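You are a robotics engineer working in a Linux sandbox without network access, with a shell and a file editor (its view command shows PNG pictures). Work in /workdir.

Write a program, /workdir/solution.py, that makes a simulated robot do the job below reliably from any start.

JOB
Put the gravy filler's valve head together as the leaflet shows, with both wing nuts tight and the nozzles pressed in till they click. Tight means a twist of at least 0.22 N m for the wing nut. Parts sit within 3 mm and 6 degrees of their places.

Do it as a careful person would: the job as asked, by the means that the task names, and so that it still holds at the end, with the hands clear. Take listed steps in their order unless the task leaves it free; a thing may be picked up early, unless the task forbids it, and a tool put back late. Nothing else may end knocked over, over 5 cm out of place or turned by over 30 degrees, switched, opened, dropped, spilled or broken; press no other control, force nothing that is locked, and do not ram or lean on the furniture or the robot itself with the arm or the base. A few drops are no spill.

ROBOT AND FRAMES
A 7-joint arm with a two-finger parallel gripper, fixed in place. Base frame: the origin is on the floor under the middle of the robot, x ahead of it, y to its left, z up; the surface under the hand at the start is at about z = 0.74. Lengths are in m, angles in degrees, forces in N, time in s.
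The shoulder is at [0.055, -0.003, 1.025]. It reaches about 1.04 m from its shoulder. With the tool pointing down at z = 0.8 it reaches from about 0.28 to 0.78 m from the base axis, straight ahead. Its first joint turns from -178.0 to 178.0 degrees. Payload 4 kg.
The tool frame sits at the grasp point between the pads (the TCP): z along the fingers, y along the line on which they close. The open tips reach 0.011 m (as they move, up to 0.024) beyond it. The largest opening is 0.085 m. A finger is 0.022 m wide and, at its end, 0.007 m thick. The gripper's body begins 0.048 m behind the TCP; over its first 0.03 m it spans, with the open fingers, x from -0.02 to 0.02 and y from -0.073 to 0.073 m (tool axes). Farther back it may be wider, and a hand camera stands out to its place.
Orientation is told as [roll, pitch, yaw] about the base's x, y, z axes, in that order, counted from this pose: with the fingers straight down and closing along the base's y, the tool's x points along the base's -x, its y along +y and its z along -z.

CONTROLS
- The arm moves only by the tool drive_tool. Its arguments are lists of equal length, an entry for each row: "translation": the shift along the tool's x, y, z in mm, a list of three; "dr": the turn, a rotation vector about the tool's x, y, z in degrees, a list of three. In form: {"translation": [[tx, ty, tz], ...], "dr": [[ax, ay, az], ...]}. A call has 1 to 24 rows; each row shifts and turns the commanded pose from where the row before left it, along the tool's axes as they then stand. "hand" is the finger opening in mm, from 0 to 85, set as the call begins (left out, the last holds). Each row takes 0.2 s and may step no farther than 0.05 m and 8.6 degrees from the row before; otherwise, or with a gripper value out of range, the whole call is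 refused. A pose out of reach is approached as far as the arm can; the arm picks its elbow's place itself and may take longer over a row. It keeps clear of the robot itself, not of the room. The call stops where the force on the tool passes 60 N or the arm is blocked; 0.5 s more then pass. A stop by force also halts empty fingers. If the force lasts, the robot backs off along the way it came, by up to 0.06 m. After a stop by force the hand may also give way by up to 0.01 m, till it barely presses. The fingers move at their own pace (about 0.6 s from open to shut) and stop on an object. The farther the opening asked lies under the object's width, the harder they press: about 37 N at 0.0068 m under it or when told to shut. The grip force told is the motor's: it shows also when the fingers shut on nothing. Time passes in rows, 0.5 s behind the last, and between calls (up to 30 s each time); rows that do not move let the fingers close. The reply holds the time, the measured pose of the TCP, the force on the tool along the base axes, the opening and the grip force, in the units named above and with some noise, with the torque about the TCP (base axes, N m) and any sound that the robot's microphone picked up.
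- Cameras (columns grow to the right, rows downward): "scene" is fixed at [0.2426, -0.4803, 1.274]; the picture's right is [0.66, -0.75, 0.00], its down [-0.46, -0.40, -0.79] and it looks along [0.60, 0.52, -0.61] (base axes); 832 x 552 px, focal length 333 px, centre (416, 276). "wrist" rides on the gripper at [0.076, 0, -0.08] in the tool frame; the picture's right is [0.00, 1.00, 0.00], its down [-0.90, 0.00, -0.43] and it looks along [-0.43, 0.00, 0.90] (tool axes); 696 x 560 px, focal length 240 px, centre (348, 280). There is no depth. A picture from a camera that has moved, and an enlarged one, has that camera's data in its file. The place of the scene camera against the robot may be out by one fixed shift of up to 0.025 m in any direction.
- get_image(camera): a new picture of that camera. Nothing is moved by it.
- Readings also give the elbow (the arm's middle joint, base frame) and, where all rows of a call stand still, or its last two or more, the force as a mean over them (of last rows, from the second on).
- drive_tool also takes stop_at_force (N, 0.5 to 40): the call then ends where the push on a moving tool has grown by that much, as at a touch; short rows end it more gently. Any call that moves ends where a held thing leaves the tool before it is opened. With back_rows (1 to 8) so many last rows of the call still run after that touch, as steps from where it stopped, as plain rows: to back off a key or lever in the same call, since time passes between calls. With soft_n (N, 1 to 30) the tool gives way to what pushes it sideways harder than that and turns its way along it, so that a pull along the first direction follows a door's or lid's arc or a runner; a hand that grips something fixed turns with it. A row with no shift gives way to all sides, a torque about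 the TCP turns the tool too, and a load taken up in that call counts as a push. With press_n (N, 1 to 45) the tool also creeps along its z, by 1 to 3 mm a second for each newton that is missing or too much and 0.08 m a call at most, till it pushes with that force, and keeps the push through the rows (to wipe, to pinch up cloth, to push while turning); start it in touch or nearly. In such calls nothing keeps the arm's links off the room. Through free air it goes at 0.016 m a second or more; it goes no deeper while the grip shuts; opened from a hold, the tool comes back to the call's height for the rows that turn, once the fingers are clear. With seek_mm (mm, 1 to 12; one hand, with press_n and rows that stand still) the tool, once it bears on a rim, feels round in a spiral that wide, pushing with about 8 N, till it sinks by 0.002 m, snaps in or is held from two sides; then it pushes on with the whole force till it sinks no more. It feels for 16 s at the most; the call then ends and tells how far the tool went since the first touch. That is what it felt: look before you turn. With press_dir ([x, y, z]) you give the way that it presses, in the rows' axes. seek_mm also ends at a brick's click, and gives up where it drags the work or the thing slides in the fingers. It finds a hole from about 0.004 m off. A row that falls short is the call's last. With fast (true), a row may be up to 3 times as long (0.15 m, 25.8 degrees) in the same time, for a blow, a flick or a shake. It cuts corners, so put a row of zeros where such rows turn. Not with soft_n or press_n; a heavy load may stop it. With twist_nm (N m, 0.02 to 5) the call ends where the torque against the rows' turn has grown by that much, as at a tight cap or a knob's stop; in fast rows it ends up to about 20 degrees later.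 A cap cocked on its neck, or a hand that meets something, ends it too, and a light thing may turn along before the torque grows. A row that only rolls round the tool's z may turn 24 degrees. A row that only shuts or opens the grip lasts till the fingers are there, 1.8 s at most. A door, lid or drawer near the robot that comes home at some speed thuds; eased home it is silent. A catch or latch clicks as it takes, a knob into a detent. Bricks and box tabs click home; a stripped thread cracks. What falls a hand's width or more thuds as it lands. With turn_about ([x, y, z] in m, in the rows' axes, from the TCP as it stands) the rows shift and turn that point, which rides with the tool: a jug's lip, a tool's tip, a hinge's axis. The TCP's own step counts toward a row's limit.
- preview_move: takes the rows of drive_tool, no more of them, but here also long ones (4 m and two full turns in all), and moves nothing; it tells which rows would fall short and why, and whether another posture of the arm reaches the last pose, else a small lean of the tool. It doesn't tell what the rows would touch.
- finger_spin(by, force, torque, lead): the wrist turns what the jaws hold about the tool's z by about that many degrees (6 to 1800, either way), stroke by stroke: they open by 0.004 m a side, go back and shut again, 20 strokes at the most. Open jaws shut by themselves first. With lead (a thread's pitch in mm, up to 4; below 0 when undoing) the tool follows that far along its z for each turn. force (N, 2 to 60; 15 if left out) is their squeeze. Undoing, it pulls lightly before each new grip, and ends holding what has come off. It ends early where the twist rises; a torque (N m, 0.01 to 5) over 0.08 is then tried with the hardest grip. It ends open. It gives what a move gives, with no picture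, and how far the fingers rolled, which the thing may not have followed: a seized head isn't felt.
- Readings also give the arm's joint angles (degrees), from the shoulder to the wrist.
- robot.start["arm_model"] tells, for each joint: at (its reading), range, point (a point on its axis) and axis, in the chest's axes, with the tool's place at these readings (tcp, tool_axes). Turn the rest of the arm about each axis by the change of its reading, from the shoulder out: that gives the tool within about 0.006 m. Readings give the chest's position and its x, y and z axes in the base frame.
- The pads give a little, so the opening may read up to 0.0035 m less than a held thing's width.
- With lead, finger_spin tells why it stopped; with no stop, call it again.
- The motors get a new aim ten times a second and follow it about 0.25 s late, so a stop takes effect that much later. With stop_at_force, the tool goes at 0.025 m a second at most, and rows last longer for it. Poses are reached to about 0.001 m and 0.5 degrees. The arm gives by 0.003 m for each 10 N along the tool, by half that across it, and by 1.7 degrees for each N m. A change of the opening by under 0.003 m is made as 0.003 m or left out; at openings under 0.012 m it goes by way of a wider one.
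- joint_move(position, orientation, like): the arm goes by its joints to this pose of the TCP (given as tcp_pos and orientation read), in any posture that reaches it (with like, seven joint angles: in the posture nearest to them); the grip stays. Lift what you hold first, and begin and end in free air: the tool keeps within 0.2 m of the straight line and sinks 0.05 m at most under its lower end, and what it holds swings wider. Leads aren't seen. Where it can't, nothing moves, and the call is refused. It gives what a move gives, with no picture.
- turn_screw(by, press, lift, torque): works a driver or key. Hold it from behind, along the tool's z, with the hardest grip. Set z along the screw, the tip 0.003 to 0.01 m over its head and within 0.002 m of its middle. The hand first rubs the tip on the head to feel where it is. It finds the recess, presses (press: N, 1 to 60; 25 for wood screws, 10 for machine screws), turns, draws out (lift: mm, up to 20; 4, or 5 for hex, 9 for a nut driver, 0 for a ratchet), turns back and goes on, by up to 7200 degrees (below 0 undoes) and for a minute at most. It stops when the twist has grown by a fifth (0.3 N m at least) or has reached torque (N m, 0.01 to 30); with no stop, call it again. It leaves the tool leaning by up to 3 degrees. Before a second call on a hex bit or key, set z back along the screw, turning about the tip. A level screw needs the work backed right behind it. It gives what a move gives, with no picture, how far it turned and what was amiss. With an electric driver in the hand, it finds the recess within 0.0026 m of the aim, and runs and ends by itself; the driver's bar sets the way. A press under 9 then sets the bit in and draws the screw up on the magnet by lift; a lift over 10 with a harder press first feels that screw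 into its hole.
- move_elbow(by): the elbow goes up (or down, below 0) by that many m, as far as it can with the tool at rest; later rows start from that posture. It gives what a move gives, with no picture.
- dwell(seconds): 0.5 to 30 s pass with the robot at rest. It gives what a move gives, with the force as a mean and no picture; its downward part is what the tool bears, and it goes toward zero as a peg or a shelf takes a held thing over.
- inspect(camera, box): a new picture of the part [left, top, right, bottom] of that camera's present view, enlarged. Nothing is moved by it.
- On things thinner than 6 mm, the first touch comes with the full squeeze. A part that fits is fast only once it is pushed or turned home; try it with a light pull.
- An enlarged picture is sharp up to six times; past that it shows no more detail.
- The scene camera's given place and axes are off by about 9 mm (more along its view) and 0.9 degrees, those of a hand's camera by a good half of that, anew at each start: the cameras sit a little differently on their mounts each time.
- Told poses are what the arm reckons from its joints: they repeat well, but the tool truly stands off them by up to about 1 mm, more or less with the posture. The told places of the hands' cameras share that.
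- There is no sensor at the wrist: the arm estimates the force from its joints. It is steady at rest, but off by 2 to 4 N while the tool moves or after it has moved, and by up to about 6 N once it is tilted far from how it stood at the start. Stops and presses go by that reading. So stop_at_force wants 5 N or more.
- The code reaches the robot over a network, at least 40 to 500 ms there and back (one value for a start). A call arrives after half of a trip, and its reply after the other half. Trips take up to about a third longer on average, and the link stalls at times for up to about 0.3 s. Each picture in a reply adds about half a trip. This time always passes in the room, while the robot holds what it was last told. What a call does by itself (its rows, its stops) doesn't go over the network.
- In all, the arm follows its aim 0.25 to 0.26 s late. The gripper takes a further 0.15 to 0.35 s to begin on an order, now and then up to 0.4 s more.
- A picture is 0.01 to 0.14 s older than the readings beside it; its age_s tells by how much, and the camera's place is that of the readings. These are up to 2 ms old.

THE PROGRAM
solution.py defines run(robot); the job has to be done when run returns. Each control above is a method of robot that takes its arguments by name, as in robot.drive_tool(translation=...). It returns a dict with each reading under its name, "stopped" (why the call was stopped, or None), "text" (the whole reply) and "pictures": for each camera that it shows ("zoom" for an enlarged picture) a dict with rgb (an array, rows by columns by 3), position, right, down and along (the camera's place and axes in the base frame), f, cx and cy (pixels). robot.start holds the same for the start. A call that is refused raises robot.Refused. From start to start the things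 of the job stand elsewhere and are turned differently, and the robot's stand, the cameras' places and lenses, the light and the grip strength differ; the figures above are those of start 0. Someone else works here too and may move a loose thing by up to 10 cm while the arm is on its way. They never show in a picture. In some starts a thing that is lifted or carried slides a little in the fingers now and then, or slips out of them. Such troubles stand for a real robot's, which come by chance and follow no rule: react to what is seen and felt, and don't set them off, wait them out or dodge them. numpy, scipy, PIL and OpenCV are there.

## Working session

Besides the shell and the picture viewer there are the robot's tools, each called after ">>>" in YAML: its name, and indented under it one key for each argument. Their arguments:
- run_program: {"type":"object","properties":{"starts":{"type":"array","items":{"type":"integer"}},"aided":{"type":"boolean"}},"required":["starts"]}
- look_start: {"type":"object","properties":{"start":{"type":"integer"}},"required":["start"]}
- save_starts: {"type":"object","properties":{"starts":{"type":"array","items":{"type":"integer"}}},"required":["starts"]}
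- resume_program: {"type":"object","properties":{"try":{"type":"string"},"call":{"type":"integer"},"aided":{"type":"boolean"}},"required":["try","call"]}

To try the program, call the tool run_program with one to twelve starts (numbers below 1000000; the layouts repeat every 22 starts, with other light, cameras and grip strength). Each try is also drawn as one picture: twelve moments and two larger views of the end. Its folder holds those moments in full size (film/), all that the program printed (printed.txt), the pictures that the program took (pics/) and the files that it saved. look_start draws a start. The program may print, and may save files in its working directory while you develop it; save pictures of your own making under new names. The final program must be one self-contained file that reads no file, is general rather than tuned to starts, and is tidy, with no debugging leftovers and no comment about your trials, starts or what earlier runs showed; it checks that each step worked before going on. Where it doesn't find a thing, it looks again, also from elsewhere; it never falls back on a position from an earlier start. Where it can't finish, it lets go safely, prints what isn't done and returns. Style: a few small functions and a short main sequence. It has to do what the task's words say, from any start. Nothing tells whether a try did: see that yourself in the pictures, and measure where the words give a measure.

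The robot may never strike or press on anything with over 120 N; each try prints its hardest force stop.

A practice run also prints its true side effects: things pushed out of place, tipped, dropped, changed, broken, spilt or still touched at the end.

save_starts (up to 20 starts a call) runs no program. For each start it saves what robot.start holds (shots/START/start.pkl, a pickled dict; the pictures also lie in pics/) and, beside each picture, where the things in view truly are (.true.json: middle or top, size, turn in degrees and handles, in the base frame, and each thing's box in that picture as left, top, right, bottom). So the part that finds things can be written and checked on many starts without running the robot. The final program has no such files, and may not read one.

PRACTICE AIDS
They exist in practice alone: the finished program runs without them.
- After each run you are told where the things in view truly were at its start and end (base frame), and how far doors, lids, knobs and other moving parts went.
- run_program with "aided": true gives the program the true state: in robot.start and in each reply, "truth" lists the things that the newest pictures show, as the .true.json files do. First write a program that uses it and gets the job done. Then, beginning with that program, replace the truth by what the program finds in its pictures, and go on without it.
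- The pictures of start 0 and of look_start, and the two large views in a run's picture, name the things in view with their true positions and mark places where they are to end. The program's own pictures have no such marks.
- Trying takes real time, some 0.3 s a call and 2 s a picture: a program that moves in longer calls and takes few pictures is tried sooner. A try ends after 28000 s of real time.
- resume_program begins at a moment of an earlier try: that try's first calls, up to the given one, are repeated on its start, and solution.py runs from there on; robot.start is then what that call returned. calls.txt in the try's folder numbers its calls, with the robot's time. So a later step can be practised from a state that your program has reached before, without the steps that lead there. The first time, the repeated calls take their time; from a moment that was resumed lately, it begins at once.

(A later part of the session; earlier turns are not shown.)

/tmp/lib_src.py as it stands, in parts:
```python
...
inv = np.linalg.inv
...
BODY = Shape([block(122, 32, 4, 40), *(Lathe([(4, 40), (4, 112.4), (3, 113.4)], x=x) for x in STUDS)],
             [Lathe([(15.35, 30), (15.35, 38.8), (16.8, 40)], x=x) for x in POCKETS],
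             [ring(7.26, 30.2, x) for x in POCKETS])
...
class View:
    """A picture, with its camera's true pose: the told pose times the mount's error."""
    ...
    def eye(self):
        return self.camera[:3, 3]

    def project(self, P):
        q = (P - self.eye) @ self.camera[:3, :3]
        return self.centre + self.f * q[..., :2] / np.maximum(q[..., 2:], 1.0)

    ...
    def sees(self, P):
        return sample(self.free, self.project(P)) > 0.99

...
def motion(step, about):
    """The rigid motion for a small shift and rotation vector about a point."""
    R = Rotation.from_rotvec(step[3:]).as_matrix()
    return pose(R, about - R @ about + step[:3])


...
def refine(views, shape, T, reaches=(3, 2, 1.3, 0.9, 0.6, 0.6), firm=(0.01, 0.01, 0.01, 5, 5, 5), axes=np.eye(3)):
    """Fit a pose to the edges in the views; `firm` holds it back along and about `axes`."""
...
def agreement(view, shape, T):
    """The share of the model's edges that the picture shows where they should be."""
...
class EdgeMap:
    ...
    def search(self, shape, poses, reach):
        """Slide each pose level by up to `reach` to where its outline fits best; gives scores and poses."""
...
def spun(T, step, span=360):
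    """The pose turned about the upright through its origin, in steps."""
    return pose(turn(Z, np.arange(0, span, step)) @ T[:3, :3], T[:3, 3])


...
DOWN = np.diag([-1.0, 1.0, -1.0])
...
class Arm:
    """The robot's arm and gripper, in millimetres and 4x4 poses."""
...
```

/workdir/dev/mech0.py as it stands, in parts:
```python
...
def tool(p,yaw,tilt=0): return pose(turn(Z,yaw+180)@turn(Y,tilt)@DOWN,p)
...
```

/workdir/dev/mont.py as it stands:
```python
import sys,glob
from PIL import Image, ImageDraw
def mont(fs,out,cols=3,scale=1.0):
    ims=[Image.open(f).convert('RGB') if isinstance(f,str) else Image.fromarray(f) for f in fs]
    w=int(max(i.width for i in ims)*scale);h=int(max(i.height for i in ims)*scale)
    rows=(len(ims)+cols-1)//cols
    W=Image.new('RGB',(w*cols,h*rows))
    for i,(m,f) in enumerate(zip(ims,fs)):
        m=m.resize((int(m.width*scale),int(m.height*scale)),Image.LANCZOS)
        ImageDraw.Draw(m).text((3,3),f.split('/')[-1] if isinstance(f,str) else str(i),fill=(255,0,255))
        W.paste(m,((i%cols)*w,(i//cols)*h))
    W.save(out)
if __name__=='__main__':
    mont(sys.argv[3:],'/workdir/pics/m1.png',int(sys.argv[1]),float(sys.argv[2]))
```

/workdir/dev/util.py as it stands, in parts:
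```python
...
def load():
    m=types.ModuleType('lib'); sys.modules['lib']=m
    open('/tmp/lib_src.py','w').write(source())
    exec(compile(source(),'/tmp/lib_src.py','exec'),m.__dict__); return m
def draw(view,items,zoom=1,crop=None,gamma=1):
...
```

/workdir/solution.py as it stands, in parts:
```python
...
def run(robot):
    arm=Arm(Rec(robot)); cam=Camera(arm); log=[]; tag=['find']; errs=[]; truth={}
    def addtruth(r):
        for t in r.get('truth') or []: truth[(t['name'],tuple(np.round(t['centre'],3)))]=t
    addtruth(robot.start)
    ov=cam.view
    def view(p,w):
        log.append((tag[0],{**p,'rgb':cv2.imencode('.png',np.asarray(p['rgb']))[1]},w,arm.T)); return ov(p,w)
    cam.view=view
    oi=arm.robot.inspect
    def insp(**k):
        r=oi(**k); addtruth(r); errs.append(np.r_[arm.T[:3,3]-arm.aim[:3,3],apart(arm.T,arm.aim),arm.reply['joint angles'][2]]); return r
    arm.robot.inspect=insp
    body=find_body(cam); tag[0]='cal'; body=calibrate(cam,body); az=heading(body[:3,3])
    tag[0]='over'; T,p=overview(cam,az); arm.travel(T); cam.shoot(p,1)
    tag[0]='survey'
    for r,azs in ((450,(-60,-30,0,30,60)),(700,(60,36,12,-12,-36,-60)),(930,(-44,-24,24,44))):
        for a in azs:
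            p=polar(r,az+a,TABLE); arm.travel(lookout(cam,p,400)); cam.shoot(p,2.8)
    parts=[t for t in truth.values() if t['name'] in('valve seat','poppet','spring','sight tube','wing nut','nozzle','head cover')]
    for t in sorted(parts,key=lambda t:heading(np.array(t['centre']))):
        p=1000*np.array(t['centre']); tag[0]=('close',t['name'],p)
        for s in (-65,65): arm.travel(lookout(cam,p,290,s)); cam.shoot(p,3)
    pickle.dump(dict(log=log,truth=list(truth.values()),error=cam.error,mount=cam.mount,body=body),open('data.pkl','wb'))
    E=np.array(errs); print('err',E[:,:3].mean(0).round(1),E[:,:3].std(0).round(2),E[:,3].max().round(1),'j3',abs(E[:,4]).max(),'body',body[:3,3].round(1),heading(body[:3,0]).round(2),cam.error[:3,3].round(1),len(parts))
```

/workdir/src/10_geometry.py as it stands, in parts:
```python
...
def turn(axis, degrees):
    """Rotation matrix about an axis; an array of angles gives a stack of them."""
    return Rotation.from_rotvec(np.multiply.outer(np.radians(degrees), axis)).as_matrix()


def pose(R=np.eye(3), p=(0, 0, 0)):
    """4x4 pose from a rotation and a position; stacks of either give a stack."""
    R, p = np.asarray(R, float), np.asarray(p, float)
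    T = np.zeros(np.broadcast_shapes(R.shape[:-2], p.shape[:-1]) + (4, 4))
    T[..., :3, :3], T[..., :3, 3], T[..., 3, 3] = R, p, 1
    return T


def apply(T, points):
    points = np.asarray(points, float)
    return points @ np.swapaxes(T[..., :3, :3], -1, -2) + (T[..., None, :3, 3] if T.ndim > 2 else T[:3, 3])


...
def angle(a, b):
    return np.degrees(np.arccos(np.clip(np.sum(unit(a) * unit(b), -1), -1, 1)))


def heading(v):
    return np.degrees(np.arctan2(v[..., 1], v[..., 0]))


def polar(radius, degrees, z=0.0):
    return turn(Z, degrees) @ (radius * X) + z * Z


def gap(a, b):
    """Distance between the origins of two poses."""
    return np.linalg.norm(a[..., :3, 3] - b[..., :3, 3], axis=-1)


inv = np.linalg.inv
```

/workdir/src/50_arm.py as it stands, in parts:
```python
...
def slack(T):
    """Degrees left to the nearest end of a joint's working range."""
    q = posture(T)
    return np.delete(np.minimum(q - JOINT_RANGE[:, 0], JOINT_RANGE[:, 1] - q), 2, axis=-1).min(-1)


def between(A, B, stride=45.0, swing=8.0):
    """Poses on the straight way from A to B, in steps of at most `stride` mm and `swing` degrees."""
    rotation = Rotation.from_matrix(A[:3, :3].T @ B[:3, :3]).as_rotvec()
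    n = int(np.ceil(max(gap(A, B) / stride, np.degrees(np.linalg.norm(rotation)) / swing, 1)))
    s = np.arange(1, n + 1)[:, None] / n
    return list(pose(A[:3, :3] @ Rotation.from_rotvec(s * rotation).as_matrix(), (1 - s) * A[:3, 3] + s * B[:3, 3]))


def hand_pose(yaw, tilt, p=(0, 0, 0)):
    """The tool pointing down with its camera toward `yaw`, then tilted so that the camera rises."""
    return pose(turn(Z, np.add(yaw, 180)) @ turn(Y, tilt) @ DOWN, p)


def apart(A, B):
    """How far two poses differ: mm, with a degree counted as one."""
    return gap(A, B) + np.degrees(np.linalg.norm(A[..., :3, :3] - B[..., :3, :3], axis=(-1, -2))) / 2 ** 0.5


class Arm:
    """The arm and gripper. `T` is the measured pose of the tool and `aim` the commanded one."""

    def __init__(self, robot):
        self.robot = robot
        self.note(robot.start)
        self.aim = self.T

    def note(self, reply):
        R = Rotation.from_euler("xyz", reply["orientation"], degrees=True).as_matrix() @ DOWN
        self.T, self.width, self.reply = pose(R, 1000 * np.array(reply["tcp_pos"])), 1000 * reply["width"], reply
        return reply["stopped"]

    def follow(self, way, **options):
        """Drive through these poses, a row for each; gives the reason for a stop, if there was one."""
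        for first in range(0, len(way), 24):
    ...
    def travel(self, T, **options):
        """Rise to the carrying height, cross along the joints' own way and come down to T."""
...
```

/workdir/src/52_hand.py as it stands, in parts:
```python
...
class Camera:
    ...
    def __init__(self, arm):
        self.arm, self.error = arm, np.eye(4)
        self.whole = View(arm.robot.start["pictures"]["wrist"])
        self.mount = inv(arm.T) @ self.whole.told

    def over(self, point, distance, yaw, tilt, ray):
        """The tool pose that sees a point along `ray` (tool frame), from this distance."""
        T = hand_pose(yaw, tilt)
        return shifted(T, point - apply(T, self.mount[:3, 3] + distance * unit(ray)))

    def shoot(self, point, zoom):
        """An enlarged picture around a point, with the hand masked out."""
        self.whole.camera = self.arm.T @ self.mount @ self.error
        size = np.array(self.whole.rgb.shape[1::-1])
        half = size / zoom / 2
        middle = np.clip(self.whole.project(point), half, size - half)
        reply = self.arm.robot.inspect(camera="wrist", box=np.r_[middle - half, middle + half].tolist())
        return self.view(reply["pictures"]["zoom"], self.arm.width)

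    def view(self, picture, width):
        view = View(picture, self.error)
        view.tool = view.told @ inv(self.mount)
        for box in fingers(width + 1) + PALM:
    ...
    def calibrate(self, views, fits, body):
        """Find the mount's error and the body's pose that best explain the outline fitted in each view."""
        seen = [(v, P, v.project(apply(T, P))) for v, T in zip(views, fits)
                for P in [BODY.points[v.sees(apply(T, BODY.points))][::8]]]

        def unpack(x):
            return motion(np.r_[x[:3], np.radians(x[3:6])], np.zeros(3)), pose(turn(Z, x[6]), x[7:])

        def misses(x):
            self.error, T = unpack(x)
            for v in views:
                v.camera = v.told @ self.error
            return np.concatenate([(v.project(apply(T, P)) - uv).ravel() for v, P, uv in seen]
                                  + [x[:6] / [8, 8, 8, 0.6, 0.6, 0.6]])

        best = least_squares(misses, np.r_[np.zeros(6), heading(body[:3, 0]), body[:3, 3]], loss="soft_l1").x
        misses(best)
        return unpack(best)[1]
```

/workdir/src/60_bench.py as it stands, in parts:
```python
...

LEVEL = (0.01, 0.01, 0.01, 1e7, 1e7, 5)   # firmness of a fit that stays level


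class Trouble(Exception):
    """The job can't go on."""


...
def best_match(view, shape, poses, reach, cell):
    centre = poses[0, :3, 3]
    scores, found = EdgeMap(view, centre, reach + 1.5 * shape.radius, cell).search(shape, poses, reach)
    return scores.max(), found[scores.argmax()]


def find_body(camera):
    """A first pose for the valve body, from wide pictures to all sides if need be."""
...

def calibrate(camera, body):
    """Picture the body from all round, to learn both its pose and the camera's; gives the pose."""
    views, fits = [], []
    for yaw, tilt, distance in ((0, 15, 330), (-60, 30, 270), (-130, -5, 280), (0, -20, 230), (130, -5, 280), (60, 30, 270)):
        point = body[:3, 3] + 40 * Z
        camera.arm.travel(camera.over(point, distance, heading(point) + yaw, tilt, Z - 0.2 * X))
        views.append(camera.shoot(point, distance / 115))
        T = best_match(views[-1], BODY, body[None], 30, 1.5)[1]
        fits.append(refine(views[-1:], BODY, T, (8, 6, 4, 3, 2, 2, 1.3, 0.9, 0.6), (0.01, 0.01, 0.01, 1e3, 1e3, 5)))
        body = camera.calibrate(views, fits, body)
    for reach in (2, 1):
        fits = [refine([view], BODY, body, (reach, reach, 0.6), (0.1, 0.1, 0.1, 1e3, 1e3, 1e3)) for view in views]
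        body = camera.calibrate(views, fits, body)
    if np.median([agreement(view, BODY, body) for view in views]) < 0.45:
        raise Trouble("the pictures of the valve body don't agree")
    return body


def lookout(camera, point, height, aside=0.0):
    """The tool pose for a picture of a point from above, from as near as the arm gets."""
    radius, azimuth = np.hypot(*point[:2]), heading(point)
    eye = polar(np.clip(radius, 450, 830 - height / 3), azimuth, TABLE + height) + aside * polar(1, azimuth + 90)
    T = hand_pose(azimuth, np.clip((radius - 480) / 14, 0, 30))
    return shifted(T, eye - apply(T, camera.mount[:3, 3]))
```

>>> run_program:
  starts: [0,12]
  aided: true

```text
start 0: the program crashed; ended at 40 s after 18 calls; force stops 0; side effects: none; picture: runs/012_start0/film.png
truly, at the start (base frame, m): valve seat middle [0.616, 0.265, 0.769], turned 89.0 degrees; valve seat middle [0.486, 0.42, 0.751], turned -177.0 degrees; valve seat middle [0.744, 0.173, 0.758], turned 67.0 degrees; poppet middle [0.743, 0.445, 0.759], turned -62.0 degrees; poppet middle [0.461, 0.184, 0.759], turned -74.0 degrees; poppet middle [0.441, 0.084, 0.759], turned -107.0 degrees; spring middle [0.771, 0.318, 0.753], turned 102.0 degrees; spring middle [0.491, 0.286, 0.753], turned -49.0 degrees; spring middle [0.761, 0.029, 0.753], turned 95.0 degrees; sight tube middle [0.466, -0.301, 0.783], turned 147.0 degrees; sight tube middle [0.54, -0.429, 0.765], turned 62.0 degrees; sight tube middle [0.595, -0.334, 0.783], turned -101.0 degrees; head cover middle [0.701, 0.013, 0.758], turned 89.0 degrees; wing nut middle [0.766, -0.294, 0.749], turned 98.0 degrees; wing nut middle [0.618, -0.175, 0.752], turned -5.0 degrees; nozzle middle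 [0.676, -0.174, 0.752], turned 84.0 degrees
truly, at the end (base frame, m): valve seat middle [0.616, 0.265, 0.769], turned 89.0 degrees; valve seat middle [0.486, 0.42, 0.751], turned -177.0 degrees; valve seat middle [0.744, 0.173, 0.758], turned 67.0 degrees; poppet middle [0.743, 0.445, 0.759], turned -62.0 degrees; poppet middle [0.461, 0.184, 0.759], turned -74.0 degrees; poppet middle [0.441, 0.084, 0.759], turned -107.0 degrees; spring middle [0.491, 0.286, 0.753], turned -49.0 degrees; spring middle [0.761, 0.029, 0.753], turned 95.0 degrees; sight tube middle [0.466, -0.301, 0.783], turned 147.0 degrees; sight tube middle [0.54, -0.429, 0.765], turned 62.0 degrees; sight tube middle [0.595, -0.334, 0.783], turned -101.0 degrees; head cover middle [0.701, 0.013, 0.758], turned 89.0 degrees; wing nut middle [0.766, -0.294, 0.749], turned 98.0 degrees; wing nut middle [0.618, -0.175, 0.752], turned -5.0 degrees; nozzle middle [0.676, -0.174, 0.752], turned 84.0 degrees; nozzle middle [0.44, -0.016, 0.752], turned 39.0 degrees
Traceback (most recent call last):
  File "solution.py", line 19, in run
    body=find_body(cam); tag[0]='cal'; body=calibrate(cam,body); az=heading(body[:3,3])
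                                            ~~~~~~~~~^^^^^^^^^^
  File "<string>", line 596, in calibrate
<run_path>.Trouble: the pictures of the valve body don't agree

start 12: the program crashed; ended at 36 s after 18 calls; force stops 0; side effects: none; picture: runs/012_start12/film.png
truly, at the start (base frame, m): valve seat middle [0.347, -0.615, 0.751], turned -37.0 degrees; valve seat middle [0.383, -0.548, 0.755], turned 87.0 degrees; valve seat middle [0.585, -0.473, 0.751], turned 165.0 degrees; poppet middle [0.31, -0.739, 0.759], turned 12.0 degrees; poppet middle [0.24, -0.504, 0.759], turned 121.0 degrees; poppet middle [0.331, -0.79, 0.759], turned 62.0 degrees; spring middle [0.346, -0.658, 0.753], turned -83.0 degrees; spring middle [0.25, -0.626, 0.753], turned 150.0 degrees; spring middle [0.407, -0.593, 0.753], turned 54.0 degrees; sight tube middle [-0.267, -0.549, 0.76], turned 86.0 degrees; sight tube middle [0.124, -0.457, 0.765], turned 153.0 degrees; sight tube middle [-0.071, -0.686, 0.783], turned -88.0 degrees; head cover middle [0.2, -0.675, 0.758], turned -180.0 degrees; wing nut middle [-0.047, -0.769, 0.749], turned -113.0 degrees; wing nut middle [-0.112, -0.762, 0.752], turned 46.0 degrees; nozzle middle [0.194, -0.392, 0.752], turned 65.0 degrees
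truly, at the end (base frame, m): valve seat middle [0.347, -0.615, 0.751], turned -37.0 degrees; valve seat middle [0.383, -0.548, 0.755], turned 87.0 degrees; valve seat middle [0.585, -0.473, 0.751], turned 165.0 degrees; poppet middle [0.31, -0.739, 0.759], turned 12.0 degrees; poppet middle [0.24, -0.504, 0.759], turned 121.0 degrees; poppet middle [0.331, -0.79, 0.759], turned 62.0 degrees; spring middle [0.346, -0.658, 0.753], turned -83.0 degrees; spring middle [0.25, -0.626, 0.753], turned 150.0 degrees; spring middle [0.407, -0.593, 0.753], turned 54.0 degrees; sight tube middle [-0.267, -0.549, 0.76], turned 86.0 degrees; sight tube middle [0.124, -0.457, 0.765], turned 153.0 degrees; sight tube middle [-0.071, -0.686, 0.783], turned -88.0 degrees; head cover middle [0.2, -0.675, 0.758], turned -180.0 degrees; wing nut middle [-0.047, -0.769, 0.749], turned -113.0 degrees; wing nut middle [-0.112, -0.762, 0.752], turned 46.0 degrees; nozzle middle [0.194, -0.392, 0.752], turned 65.0 degrees
Traceback (most recent call last):
  File "solution.py", line 19, in run
    body=find_body(cam); tag[0]='cal'; body=calibrate(cam,body); az=heading(body[:3,3])
                                            ~~~~~~~~~^^^^^^^^^^
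  File "<string>", line 596, in calibrate
<run_path>.Trouble: the pictures of the valve body don't agree
```

```bash
cd /workdir; cut -c1-260 runs/012_start0/trace.txt; ls runs/012_start0/pics; cat runs/012_start0/pics/$(ls runs/012_start0/pics | grep zoom.json | head -1) | head -c 600; python3 dev/mont.py 4 0.6 runs/012_start0/pics/*zoom.png
```

```text
1 w5 t8 joint_move {'position': [0.46, 0.09, 1.13], 'orientation': [0.0, 22.0, -168.64], 'like': [13.68, -2.48, 0.0, 97.98, 0.98, 62.52, -2.6]} p[459.7, 92.7, 1128.4] o[0.2, 22.1, -168.6] F[2.1, 1.1, 2.1] M[-0.07, 0.36, 0.02] w85.3 g0.0 q[8, -2, -5, 98, 1, 62,
2 w7 t9 drive_tool {'translation': 2, 'hand': 85} p[460.5, 92.1, 1128.5] o[-0.3, 21.8, -168.8] F[1.9, 1.4, 1.5] M[-0.14, 0.36, 0.0] w85.3 g0.1 q[8, -2, -5, 98, 0, 63, -2] 
3 w8 inspect {'camera': 'wrist', 'box': [0.0, 0.0, 696.0, 560.0]} 
4 w13 t14 drive_tool {'translation': 5} p[479.0, -6.4, 1004.8] o[-0.1, 14.8, 179.2] F[0.5, 1.5, 1.5] M[-0.11, 0.3, -0.01] w85.3 g0.0 q[5, 8, 7, 108, -2, 49, 2] 
5 w14 inspect {'camera': 'wrist', 'box': [225.84, 120.85, 468.39, 316.01]} 
6 w17 t18 drive_tool {'translation': 13} p[493.0, 91.5, 930.1] o[0.2, 29.8, 119.1] F[0.7, -0.7, 2.2] M[0.28, 0.24, -0.07] w85.3 g0.1 q[47, 27, 21, 105, 26, 53, -105] 
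7 w18 t19 drive_tool {'translation': 1} p[493.1, 92.5, 913.4] o[0.2, 29.7, 119.3] F[1.8, -0.6, 1.9] M[0.22, 0.35, -0.08] w85.3 g0.1 q[47, 28, 21, 106, 26, 50, -107] 
8 w19 inspect {'camera': 'wrist', 'box': [198.64, 96.8, 495.08, 335.32]} 
9 w21 t23 drive_tool {'translation': 13} p[552.1, 2.6, 959.6] o[0.3, -5.0, 49.9] F[1.3, 0.2, 0.8] M[0.05, 0.26, 0.12] w85.3 g0.0 q[14, 28, 26, 89, -18, 64, -114] 
10 w22 inspect {'camera': 'wrist', 'box': [207.25, 100.59, 493.11, 330.59]} 
11 w26 t28 drive_tool {'translation': 22} p[573.6, -1.9, 929.5] o[-0.2, -20.1, 179.8] F[0.4, 1.9, -0.1] M[-0.29, 0.09, 0.1] w85.3 g0.1 q[-2, 49, -4, 56, 3, 95, -2] 
12 w27 t29 drive_tool {'translation': 1} p[573.4, -1.7, 924.3] o[-0.2, -20.1, 179.8] F[0.6, 0.6, 0.2] M[-0.18, 0.13, 0.12] w85.3 g0.1 q[-2, 49, -4, 57, 3, 94, -2] 
13 w28 inspect {'camera': 'wrist', 'box': [187.07, 82.66, 535.07, 362.66]} 
14 w32 t35 drive_tool {'translation': 22} p[554.6, -1.9, 972.3] o[0.0, -4.9, -49.7] F[1.1, -1.1, 1.3] M[0.19, 0.18, 0.0] w85.3 g0.0 q[-21, 31, -37, 85, 24, 68, 110] 
15 w34 inspect {'camera': 'wrist', 'box': [216.2, 108.44, 502.05, 338.44]} 
16 w37 t39 drive_tool {'translation': 13} p[494.3, -95.9, 929.1] o[-0.5, 30.0, -120.2] F[3.5, -0.5, 1.1] M[0.06, 0.64, 0.33] w85.3 g0.1 q[-58, 32, -37, 103, -15, 50, 95] 
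17 w38 t40 drive_tool {'translation': 1} p[494.0, -95.8, 925.0] o[-0.4, 30.0, -120.0] F[4.5, 0.0, 2.3] M[-0.18, 0.76, 0.39] w85.3 g0.1 q[-58, 32, -37, 103, -15, 49, 96] 
18 w39 inspect {'camera': 'wrist', 'box': [213.93, 102.75, 510.38, 341.27]} 
000_scene.json
000_scene.png
000_wrist.json
000_wrist.png
004_zoom.json
004_zoom.png
007_zoom.json
007_zoom.png
010_zoom.json
010_zoom.png
013_zoom.json
013_zoom.png
017_zoom.json
017_zoom.png
020_zoom.json
020_zoom.png
023_zoom.json
023_zoom.png
{"position": [0.5009, 0.0997, 1.2317], "right": [0.1967, -0.9804, -0.0052], "down": [-0.9784, -0.1966, 0.0648], "along": [-0.0646, -0.0078, -0.9979], "f": 240.0, "cx": 348.0, "cy": 280.0, "age_s": 0.03}
```

View /workdir/pics/m1.png

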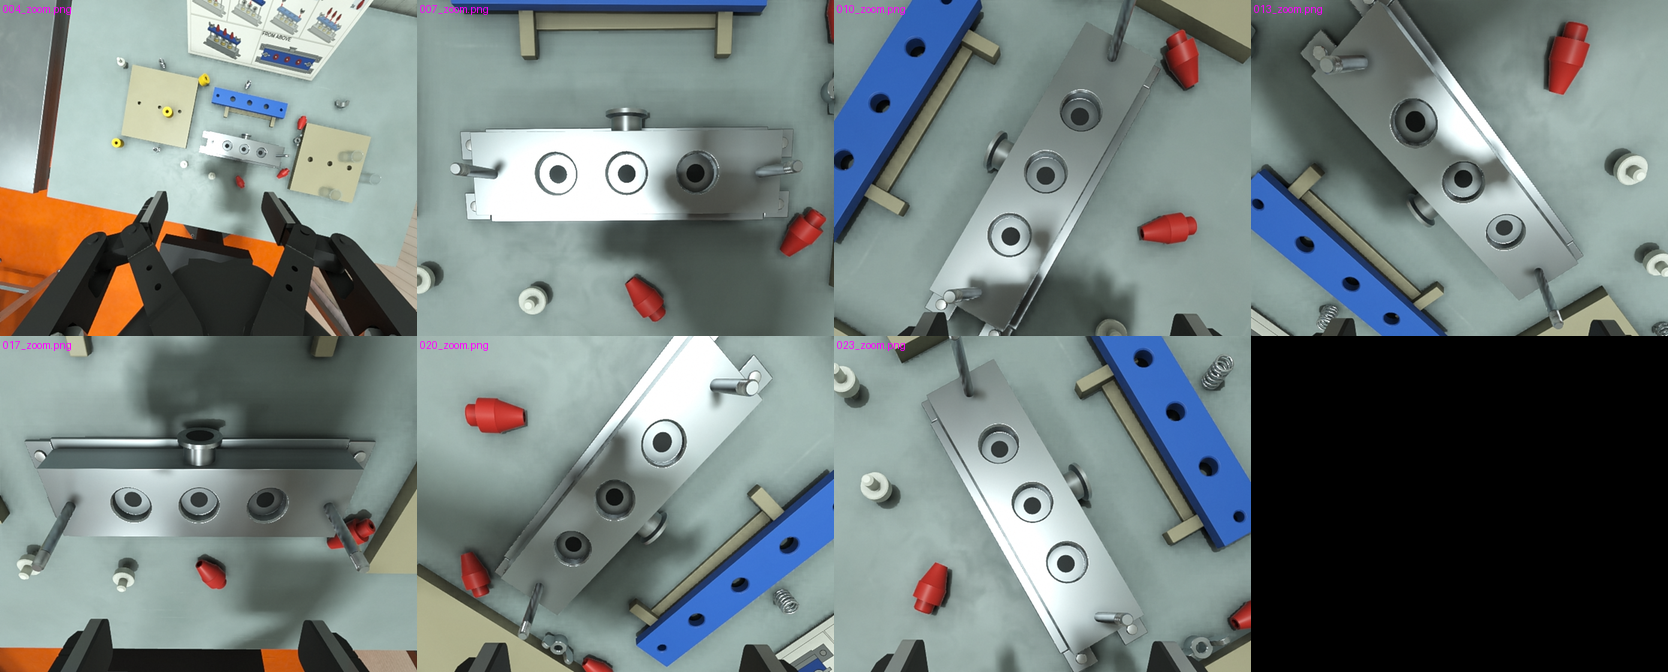

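```bash
cd /workdir; cat >> dev/util.py <<'EOF'
import json
def runpics(d,pat='zoom'):
    out=[]
    for f in sorted(glob.glob(f'/workdir/runs/{d}/pics/*{pat}.png')):
        p=json.load(open(f[:-4]+'.json')); p['rgb']=cv2.imread(f)[...,::-1].copy(); out.append(p)
    return out
class FakeCam:
    pass
def offline_cam(m,d):
    c=object.__new__(m.Camera); c.error=np.eye(4)
    s=int(d.split('start')[1]); st=pickle.load(open(f'/workdir/shots/{s}/start.pkl','rb'))
    a=m.Arm(types.SimpleNamespace(start=st)); c.__init__(a); return c
EOF
cat > dev/t_cal.py <<'EOF'
import sys; sys.path.insert(0,'/workdir/dev')
from util import *
m=load(); globals().update({k:v for k,v in m.__dict__.items() if not k.startswith('__')})
d=sys.argv[1]; cam=offline_cam(m,d); P=runpics(d); print(cam.mount)
view=cam.view(P[0],85); azimuth=heading(view.tool[:3,3])
score, T = max((best_match(view, BODY, spun(pose(p=polar(r, azimuth + aside, TABLE)), 3, 180), 120, 2.5) for r in (500, 680) for aside in range(-54, 55, 18)), key=lambda match: match[0])
body=refine([view], BODY, T, (6, 4, 3, 2, 2), LEVEL); print(score,body[:3,3])
views=[];fits=[];ims=[]
for p in P[1:7]:
    views.append(cam.view(p,85))
    sc,T = best_match(views[-1], BODY, body[None], 30, 1.5)
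    fits.append(refine(views[-1:], BODY, T, (8, 6, 4, 3, 2, 2, 1.3, 0.9, 0.6), (0.01, 0.01, 0.01, 1e3, 1e3, 5)))
    ims.append(draw(views[-1],[(BODY,T,(0,255,0)),(BODY,fits[-1])]))
    a=agreement(views[-1],BODY,fits[-1])
    body = cam.calibrate(views, fits, body); print(round(sc,2),round(a,2),fits[-1][:3,3],body[:3,3],cam.error[:3,3])
mont(ims,'pics/m1.png',3,0.9)
EOF
python3 dev/t_cal.py 012_start0
```

```text
[[  0.    -0.9   -0.43  76.  ]
 [  1.     0.     0.     0.1 ]
 [ -0.    -0.43   0.9  -80.3 ]
 [  0.     0.     0.     1.  ]]
0.48326575756073 [553.46  -7.67 731.76]
0.52 0.63 [550.28  -6.13 725.69] [547.95  -6.36 725.58] [-0.  0. -0.]
0.67 0.76 [544.84  -4.75 726.22] [548.67  -1.47 724.79] [-4.96  0.28  0.96]
0.64 0.79 [553.37   8.06 727.48] [552.85  -2.12 737.88] [-20.47  -5.91 -11.43]
0.65 0.72 [547.91   5.64 736.32] [552.57   0.73 737.77] [ -8.08  -8.03 -22.85]
0.43 0.76 [542.33   0.34 744.54] [551.07   0.97 737.97] [ 10.14  -9.28 -34.79]
0.23 0.3 [542.96   7.21 750.77] [549.65   1.89 742.45] [ 40.86   0.52 -44.29]
```

View /workdir/pics/m1.png

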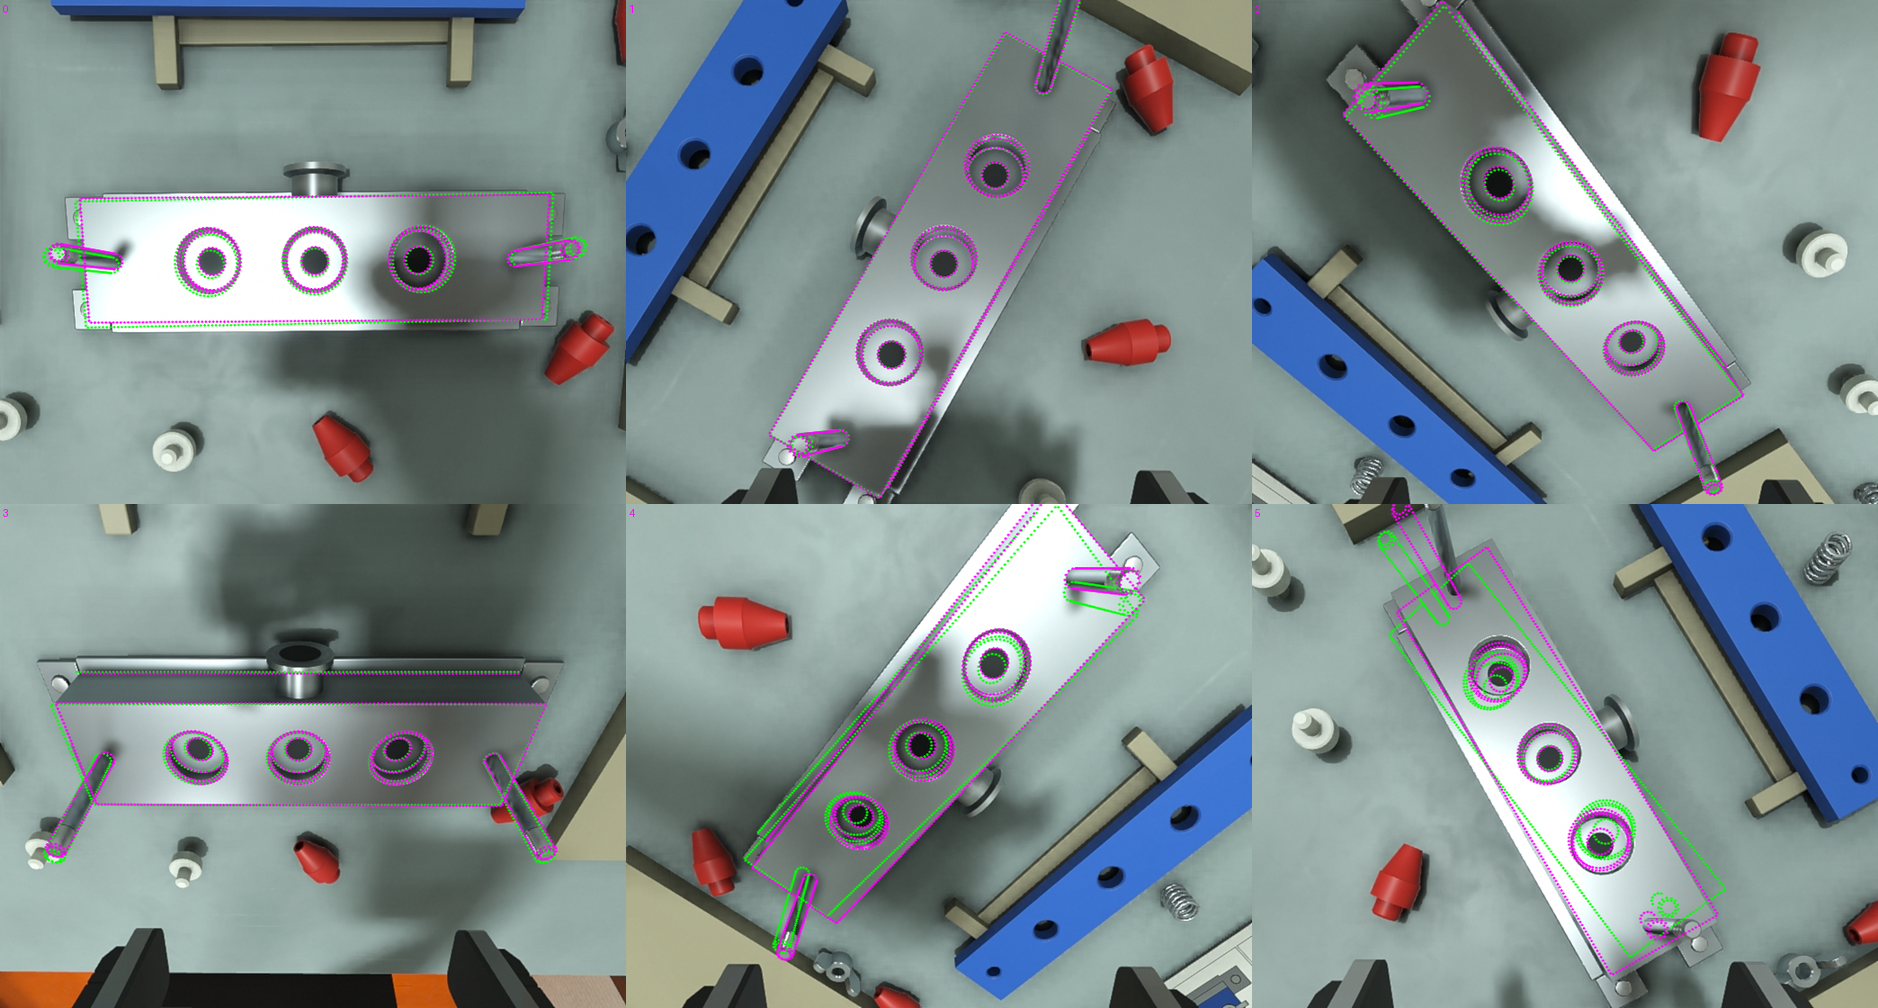

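```bash
cd /workdir; python3 - <<'EOF'
s=open('src/52_hand.py').read()
s=s.replace('''        """Find the mount's error and the body's pose that best explain the outline fitted in each view."""
        seen = [(v, P, v.project(apply(T, P))) for v, T in zip(views, fits)
                for P in [BODY.points[v.sees(apply(T, BODY.points))][::8]]]
''','''        """Find the mount's error and the body's pose from its pose as fitted in each view's own frame."""
        seen = []
        for view, fit in zip(views, fits):
            P = BODY.points[view.sees(apply(view.camera @ fit, BODY.points))][::8]
            seen.append((view, P, view.project(apply(view.camera @ fit, P))))
''')
open('src/52_hand.py','w').write(s)
s=open('src/60_bench.py').read()
a=s.index('def calibrate(camera'); b=s.index('def lookout')
s=s[:a]+'''def calibrate(camera, body):
    """Picture the body from all round, to learn both its pose and the camera's; gives the pose."""
    def fit(view, T, *reaches):
        return inv(view.camera) @ refine([view], BODY, T, reaches, (0.01, 0.01, 0.01, 1e3, 1e3, 5))

    views, fits = [], []
    for yaw, tilt, distance in ROUND_TRIP:
        point = body[:3, 3] + 40 * Z
        camera.arm.travel(camera.over(point, distance, heading(point) + yaw, tilt, Z - 0.2 * X))
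        views.append(camera.shoot(point, distance / 115))
        fits.append(fit(views[-1], best_match(views[-1], BODY, body[None], 30, 1.5)[1], 8, 6, 4, 3, 2, 2, 1.3, 0.9, 0.6))
        body = camera.calibrate(views, fits, body)
    for reach in (2, 1):
        body = camera.calibrate(views, [fit(view, body, reach, reach, 0.6) for view in views], body)
    if np.median([agreement(view, BODY, body) for view in views]) < 0.45:
        raise Trouble("the pictures of the valve body don't agree")
    return body


'''+s[b:]
s=s.replace('''that stays level
''','''that stays level
# Yaw, tilt and distance of the hand for each picture of the body.
ROUND_TRIP = [(0, 15, 330), (-60, 30, 270), (-130, -5, 280), (0, -20, 230), (130, -5, 280), (60, 30, 270)]
''')
open('src/60_bench.py','w').write(s)
EOF
cat > dev/t_cal.py <<'EOF'
import sys; sys.path.insert(0,'/workdir/dev')
from util import *
m=load(); globals().update({k:v for k,v in m.__dict__.items() if not k.startswith('__')})
for d in sys.argv[1:]:
    cam=offline_cam(m,d); P=iter(runpics(d)); V=[]
    cam.arm.travel=cam.arm.jump=lambda *a,**k:None
    def shoot(*a): V.append(cam.view(next(P),85)); return V[-1]
    cam.shoot=shoot; t=time.time()
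    body=find_body(cam); body=calibrate(cam,body)
    print(d,body[:3,3],heading(body[:3,0]),cam.error[:3,3],Rotation.from_matrix(cam.error[:3,:3]).as_rotvec(degrees=True),[round(agreement(v,BODY,body),2) for v in V[1:]],time.time()-t)
import re
for d in sys.argv[1:]:
    L=open(f'runs/{d}/trace.txt').read().split('\n'); P=iter(runpics(d))
    for i,l in enumerate(L):
        if ' inspect ' in l:
            p=eval(re.search(r' p(\[.*?\])',L[i-1])[1]); o=eval(re.search(r' o(\[.*?\])',L[i-1])[1])
            T=pose(Rotation.from_euler('xyz',o,degrees=True).as_matrix()@DOWN,p); M=inv(T)@View(next(P)).told; print(M[:3,3],angle(M[:3,2],Z).round(2))
for s in range(8):
    st=pickle.load(open(f'/workdir/shots/{s}/start.pkl','rb')); M=offline_cam(m,f'start{s}').mount; print(s,M[:3,3],angle(M[:3,2],Z).round(2))
EOF
python3 dev/t_cal.py 012_start0 012_start12
```

```text
012_start0 [549.81   0.24 740.45] 90.35446086873705 [ -6.2    1.04 -14.41] [-0.33  0.1  -0.65] [0.62, 0.72, 0.79, 0.67, 0.74, 0.82] 3.303339958190918
012_start12 [ 200.16 -549.5   740.56] -0.3290736444407978 [ 0.9  -3.12 -5.79] [-0.39 -0.08  0.29] [0.64, 0.75, 0.71, 0.7, 0.71, 0.68] 3.140591621398926
[ 76.49  -0.03 -80.55] 25.52
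[ 76.62  -0.09 -80.91] 25.5
[ 76.92  -0.14 -80.69] 25.56
[ 76.89  -0.43 -80.41] 25.51
[ 76.2    0.17 -81.02] 25.54
[ 76.23   0.22 -80.4 ] 25.43
[ 76.76   0.15 -80.63] 25.51
[ 76.83  -0.27 -82.2 ] 25.49
[ 76.44  -0.33 -82.32] 25.4
[ 77.01   0.37 -81.94] 25.46
[ 76.65   0.3  -81.79] 25.44
[ 76.03  -0.05 -81.95] 25.46
[ 77.46   0.04 -82.06] 25.54
[ 77.18  -0.62 -82.  ] 25.51
0 [ 76.    0.1 -80.3] 25.37
1 [ 76.91   0.37 -82.17] 25.37
2 [ 76.5    0.69 -82.1 ] 25.4
3 [ 76.8    0.47 -81.9 ] 25.51
4 [ 77.1   0.5 -82.1] 25.53
5 [ 77.1   -0.33 -81.6 ] 25.54
6 [ 76.6  -0.5 -82.1] 25.45
7 [ 76.9    0.37 -82.  ] 25.46
```

```bash
cd /workdir; cat > dev/t_design.py <<'EOF'
import sys; sys.path.insert(0,'/workdir/dev')
from util import *
m=load(); globals().update({k:v for k,v in m.__dict__.items() if not k.startswith('__')})
cam=offline_cam(m,'start1'); rng=np.random.default_rng(0)
def sim(design,n=25):
    body=pose(turn(Z,90),(550,50,740)); point=body[:3,3]+40*Z; out=[]
    Ts=[cam.over(point,d,heading(point)+y,t,Z+rx*X+ry*Y) for y,t,d,rx,ry in design]
    print('slack',[int(slack(T)) for T in Ts],'z',[int(T[2,3]-740) for T in Ts])
    for k in range(n):
        E=motion(np.r_[rng.normal(0,[3,3,7]),np.radians(rng.normal(0,0.3,3))],np.zeros(3)); V=[];F=[]
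        for T,(y,t,d,rx,ry) in zip(Ts,design):
            C=T@cam.mount; Ct=T@motion(np.r_[rng.normal(0,0.35,3),np.radians(rng.normal(0,0.05,3))],np.zeros(3))@cam.mount@E
            q=apply(inv(C),point); f=240*d/115
            v=View(dict(right=C[:3,0],down=C[:3,1],along=C[:3,2],position=C[:3,3]/1000,f=f,cx=348-f*q[0]/q[2],cy=280-f*q[1]/q[2],rgb=np.zeros((560,696,3))))
            V.append(v); F.append(motion(np.r_[rng.normal(0,[.05,.05,.3]),np.radians(rng.normal(0,[.1,.1,.03]))],q)@inv(Ct)@body)
        b=cam.calibrate(V,F,body)
        tcp=apply(cam.mount@cam.error@inv(E)@inv(cam.mount),(0,0,20))-(0,0,20)
        out.append(np.r_[b[:3,3]-body[:3,3],heading(b[:3,0])-90,tcp])
    print(np.sqrt(np.mean(np.square(out),0)))
sim([(y,t,d,-0.2,0) for y,t,d in ROUND_TRIP])
sim([(0,15,330,-.2,0),(-10,10,320,-.2,-.7),(-60,30,270,-.2,-.3),(-130,-5,280,-.2,.4),(0,-20,230,-.2,0),(130,-5,280,-.2,-.4),(60,30,270,-.2,.3),(10,10,320,-.2,.7)])
sim([(0,15,330,-.2,0),(-50,35,300,-.3,-.6),(-130,-10,300,-.2,.6),(0,-25,230,-.2,0),(130,-10,300,-.2,-.6),(50,35,300,-.3,.6)])
sim([(0,15,330,-.2,0),(-30,30,330,-.3,.7),(-90,30,260,-.6,0),(-130,-15,300,0,-.6),(0,-25,230,-.4,0),(130,-15,300,0,.6),(90,30,260,-.6,0),(30,30,330,-.3,-.7)])
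sim([(0,15,330,-.2,0),(-20,30,330,-.4,.7),(-70,40,240,-.6,0),(-130,-25,280,0,-.5),(0,-30,220,-.2,0),(130,-25,280,0,.5),(70,40,240,-.6,0),(20,30,330,-.4,-.7)])
EOF
python3 dev/t_design.py
```

```text
slack [27, 36, 33, 17, 34, 35] z [270, 186, 233, 185, 233, 186]
[0.19 0.2  0.55 0.36 0.6  0.41 0.53]
slack [27, 33, 21, 38, 17, 39, 20, 34] z [270, 209, 175, 215, 185, 215, 175, 209]
[0.2  0.15 0.64 0.09 0.33 0.3  0.66]
slack [27, 0, 39, 6, 39, 0] z [270, 175, 213, 183, 213, 175]
[0.19 0.16 0.35 0.08 0.44 0.35 0.42]
slack [27, 37, 37, 27, 3, 28, 38, 36] z [270, 197, 190, 229, 155, 229, 190, 197]
[0.16 0.16 0.5  0.07 0.59 0.25 0.47]
slack [27, 30, 31, 20, -1, 20, 32, 29] z [270, 204, 164, 225, 172, 225, 164, 204]
[0.18 0.2  0.39 0.08 0.4  0.38 0.35]
```

```bash
cd /workdir; python3 - <<'EOF'
s=open('src/60_bench.py').read()
a=s.index('# Yaw, tilt and distance'); b=s.index('\n\nclass Trouble')
s=s[:a]+'''# For each picture of the body: the hand's yaw and tilt, the distance, and how far aside it is seen.
ROUND_TRIP = [(0, 15, 330, 0), (-10, 10, 320, -0.7), (-60, 35, 280, -0.3), (-130, -10, 290, 0.4),
              (0, -20, 230, 0), (130, -10, 290, -0.4), (60, 35, 280, 0.3), (10, 10, 320, 0.7)]
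'''+s[b:]
s=s.replace('for yaw, tilt, distance in ROUND_TRIP','for yaw, tilt, distance, aside in ROUND_TRIP').replace('tilt, Z - 0.2 * X))','tilt, Z - 0.2 * X + aside * Y))').replace('distance / 115','distance / 125')
open('src/60_bench.py','w').write(s)
s=open('src/52_hand.py').read()
s=s.replace('''        self.mount = inv(arm.T) @ self.whole.told
''','''        self.mount, self.count = inv(arm.T) @ self.whole.told, 1
''')
s=s.replace('''        return self.view(reply["pictures"]["zoom"], self.arm.width)

    def view(self, picture, width):
        view = View(picture, self.error)
''','''        view = self.view(reply["pictures"]["zoom"], self.arm.width)
        self.count += 1
        self.mount = blend(self.mount, inv(self.arm.T) @ view.told, 1 / self.count)
        return view

    def view(self, picture, width):
        view = View(picture, self.error)
''')
open('src/52_hand.py','w').write(s)
s=open('src/50_arm.py').read()
a=s.index('def between'); b=s.index('def hand_pose')
s=s[:a]+s[b:]
a=s.index('def apart'); b=s.index('class Arm')
s=s[:a]+s[b:]
open('src/50_arm.py','w').write(s)
s=open('src/10_geometry.py').read()
s=s.replace('''inv = np.linalg.inv''','''def apart(A, B):
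    """How far two poses differ: mm, with a degree counted as one."""
    return gap(A, B) + np.degrees(np.linalg.norm(A[..., :3, :3] - B[..., :3, :3], axis=(-1, -2))) / 2 ** 0.5


def blend(A, B, share):
    """The pose, or poses, this share of the way from A to B."""
    rotation = np.multiply.outer(share, Rotation.from_matrix(A[:3, :3].T @ B[:3, :3]).as_rotvec())
    return pose(A[:3, :3] @ Rotation.from_rotvec(rotation).as_matrix(),
                A[:3, 3] + np.multiply.outer(share, B[:3, 3] - A[:3, 3]))


def between(A, B, stride=45.0, swing=8.0):
    """Poses on the straight way from A to B, in steps of at most `stride` mm and `swing` degrees."""
    degrees = np.degrees(Rotation.from_matrix(A[:3, :3].T @ B[:3, :3]).magnitude())
    n = int(np.ceil(max(gap(A, B) / stride, degrees / swing, 1)))
    return list(blend(A, B, np.arange(1, n + 1) / n))


inv = np.linalg.inv''')
open('src/10_geometry.py','w').write(s)
EOF
sed -i "s/print('err'/print('err'/" solution.py
```

```text
(no output)
```

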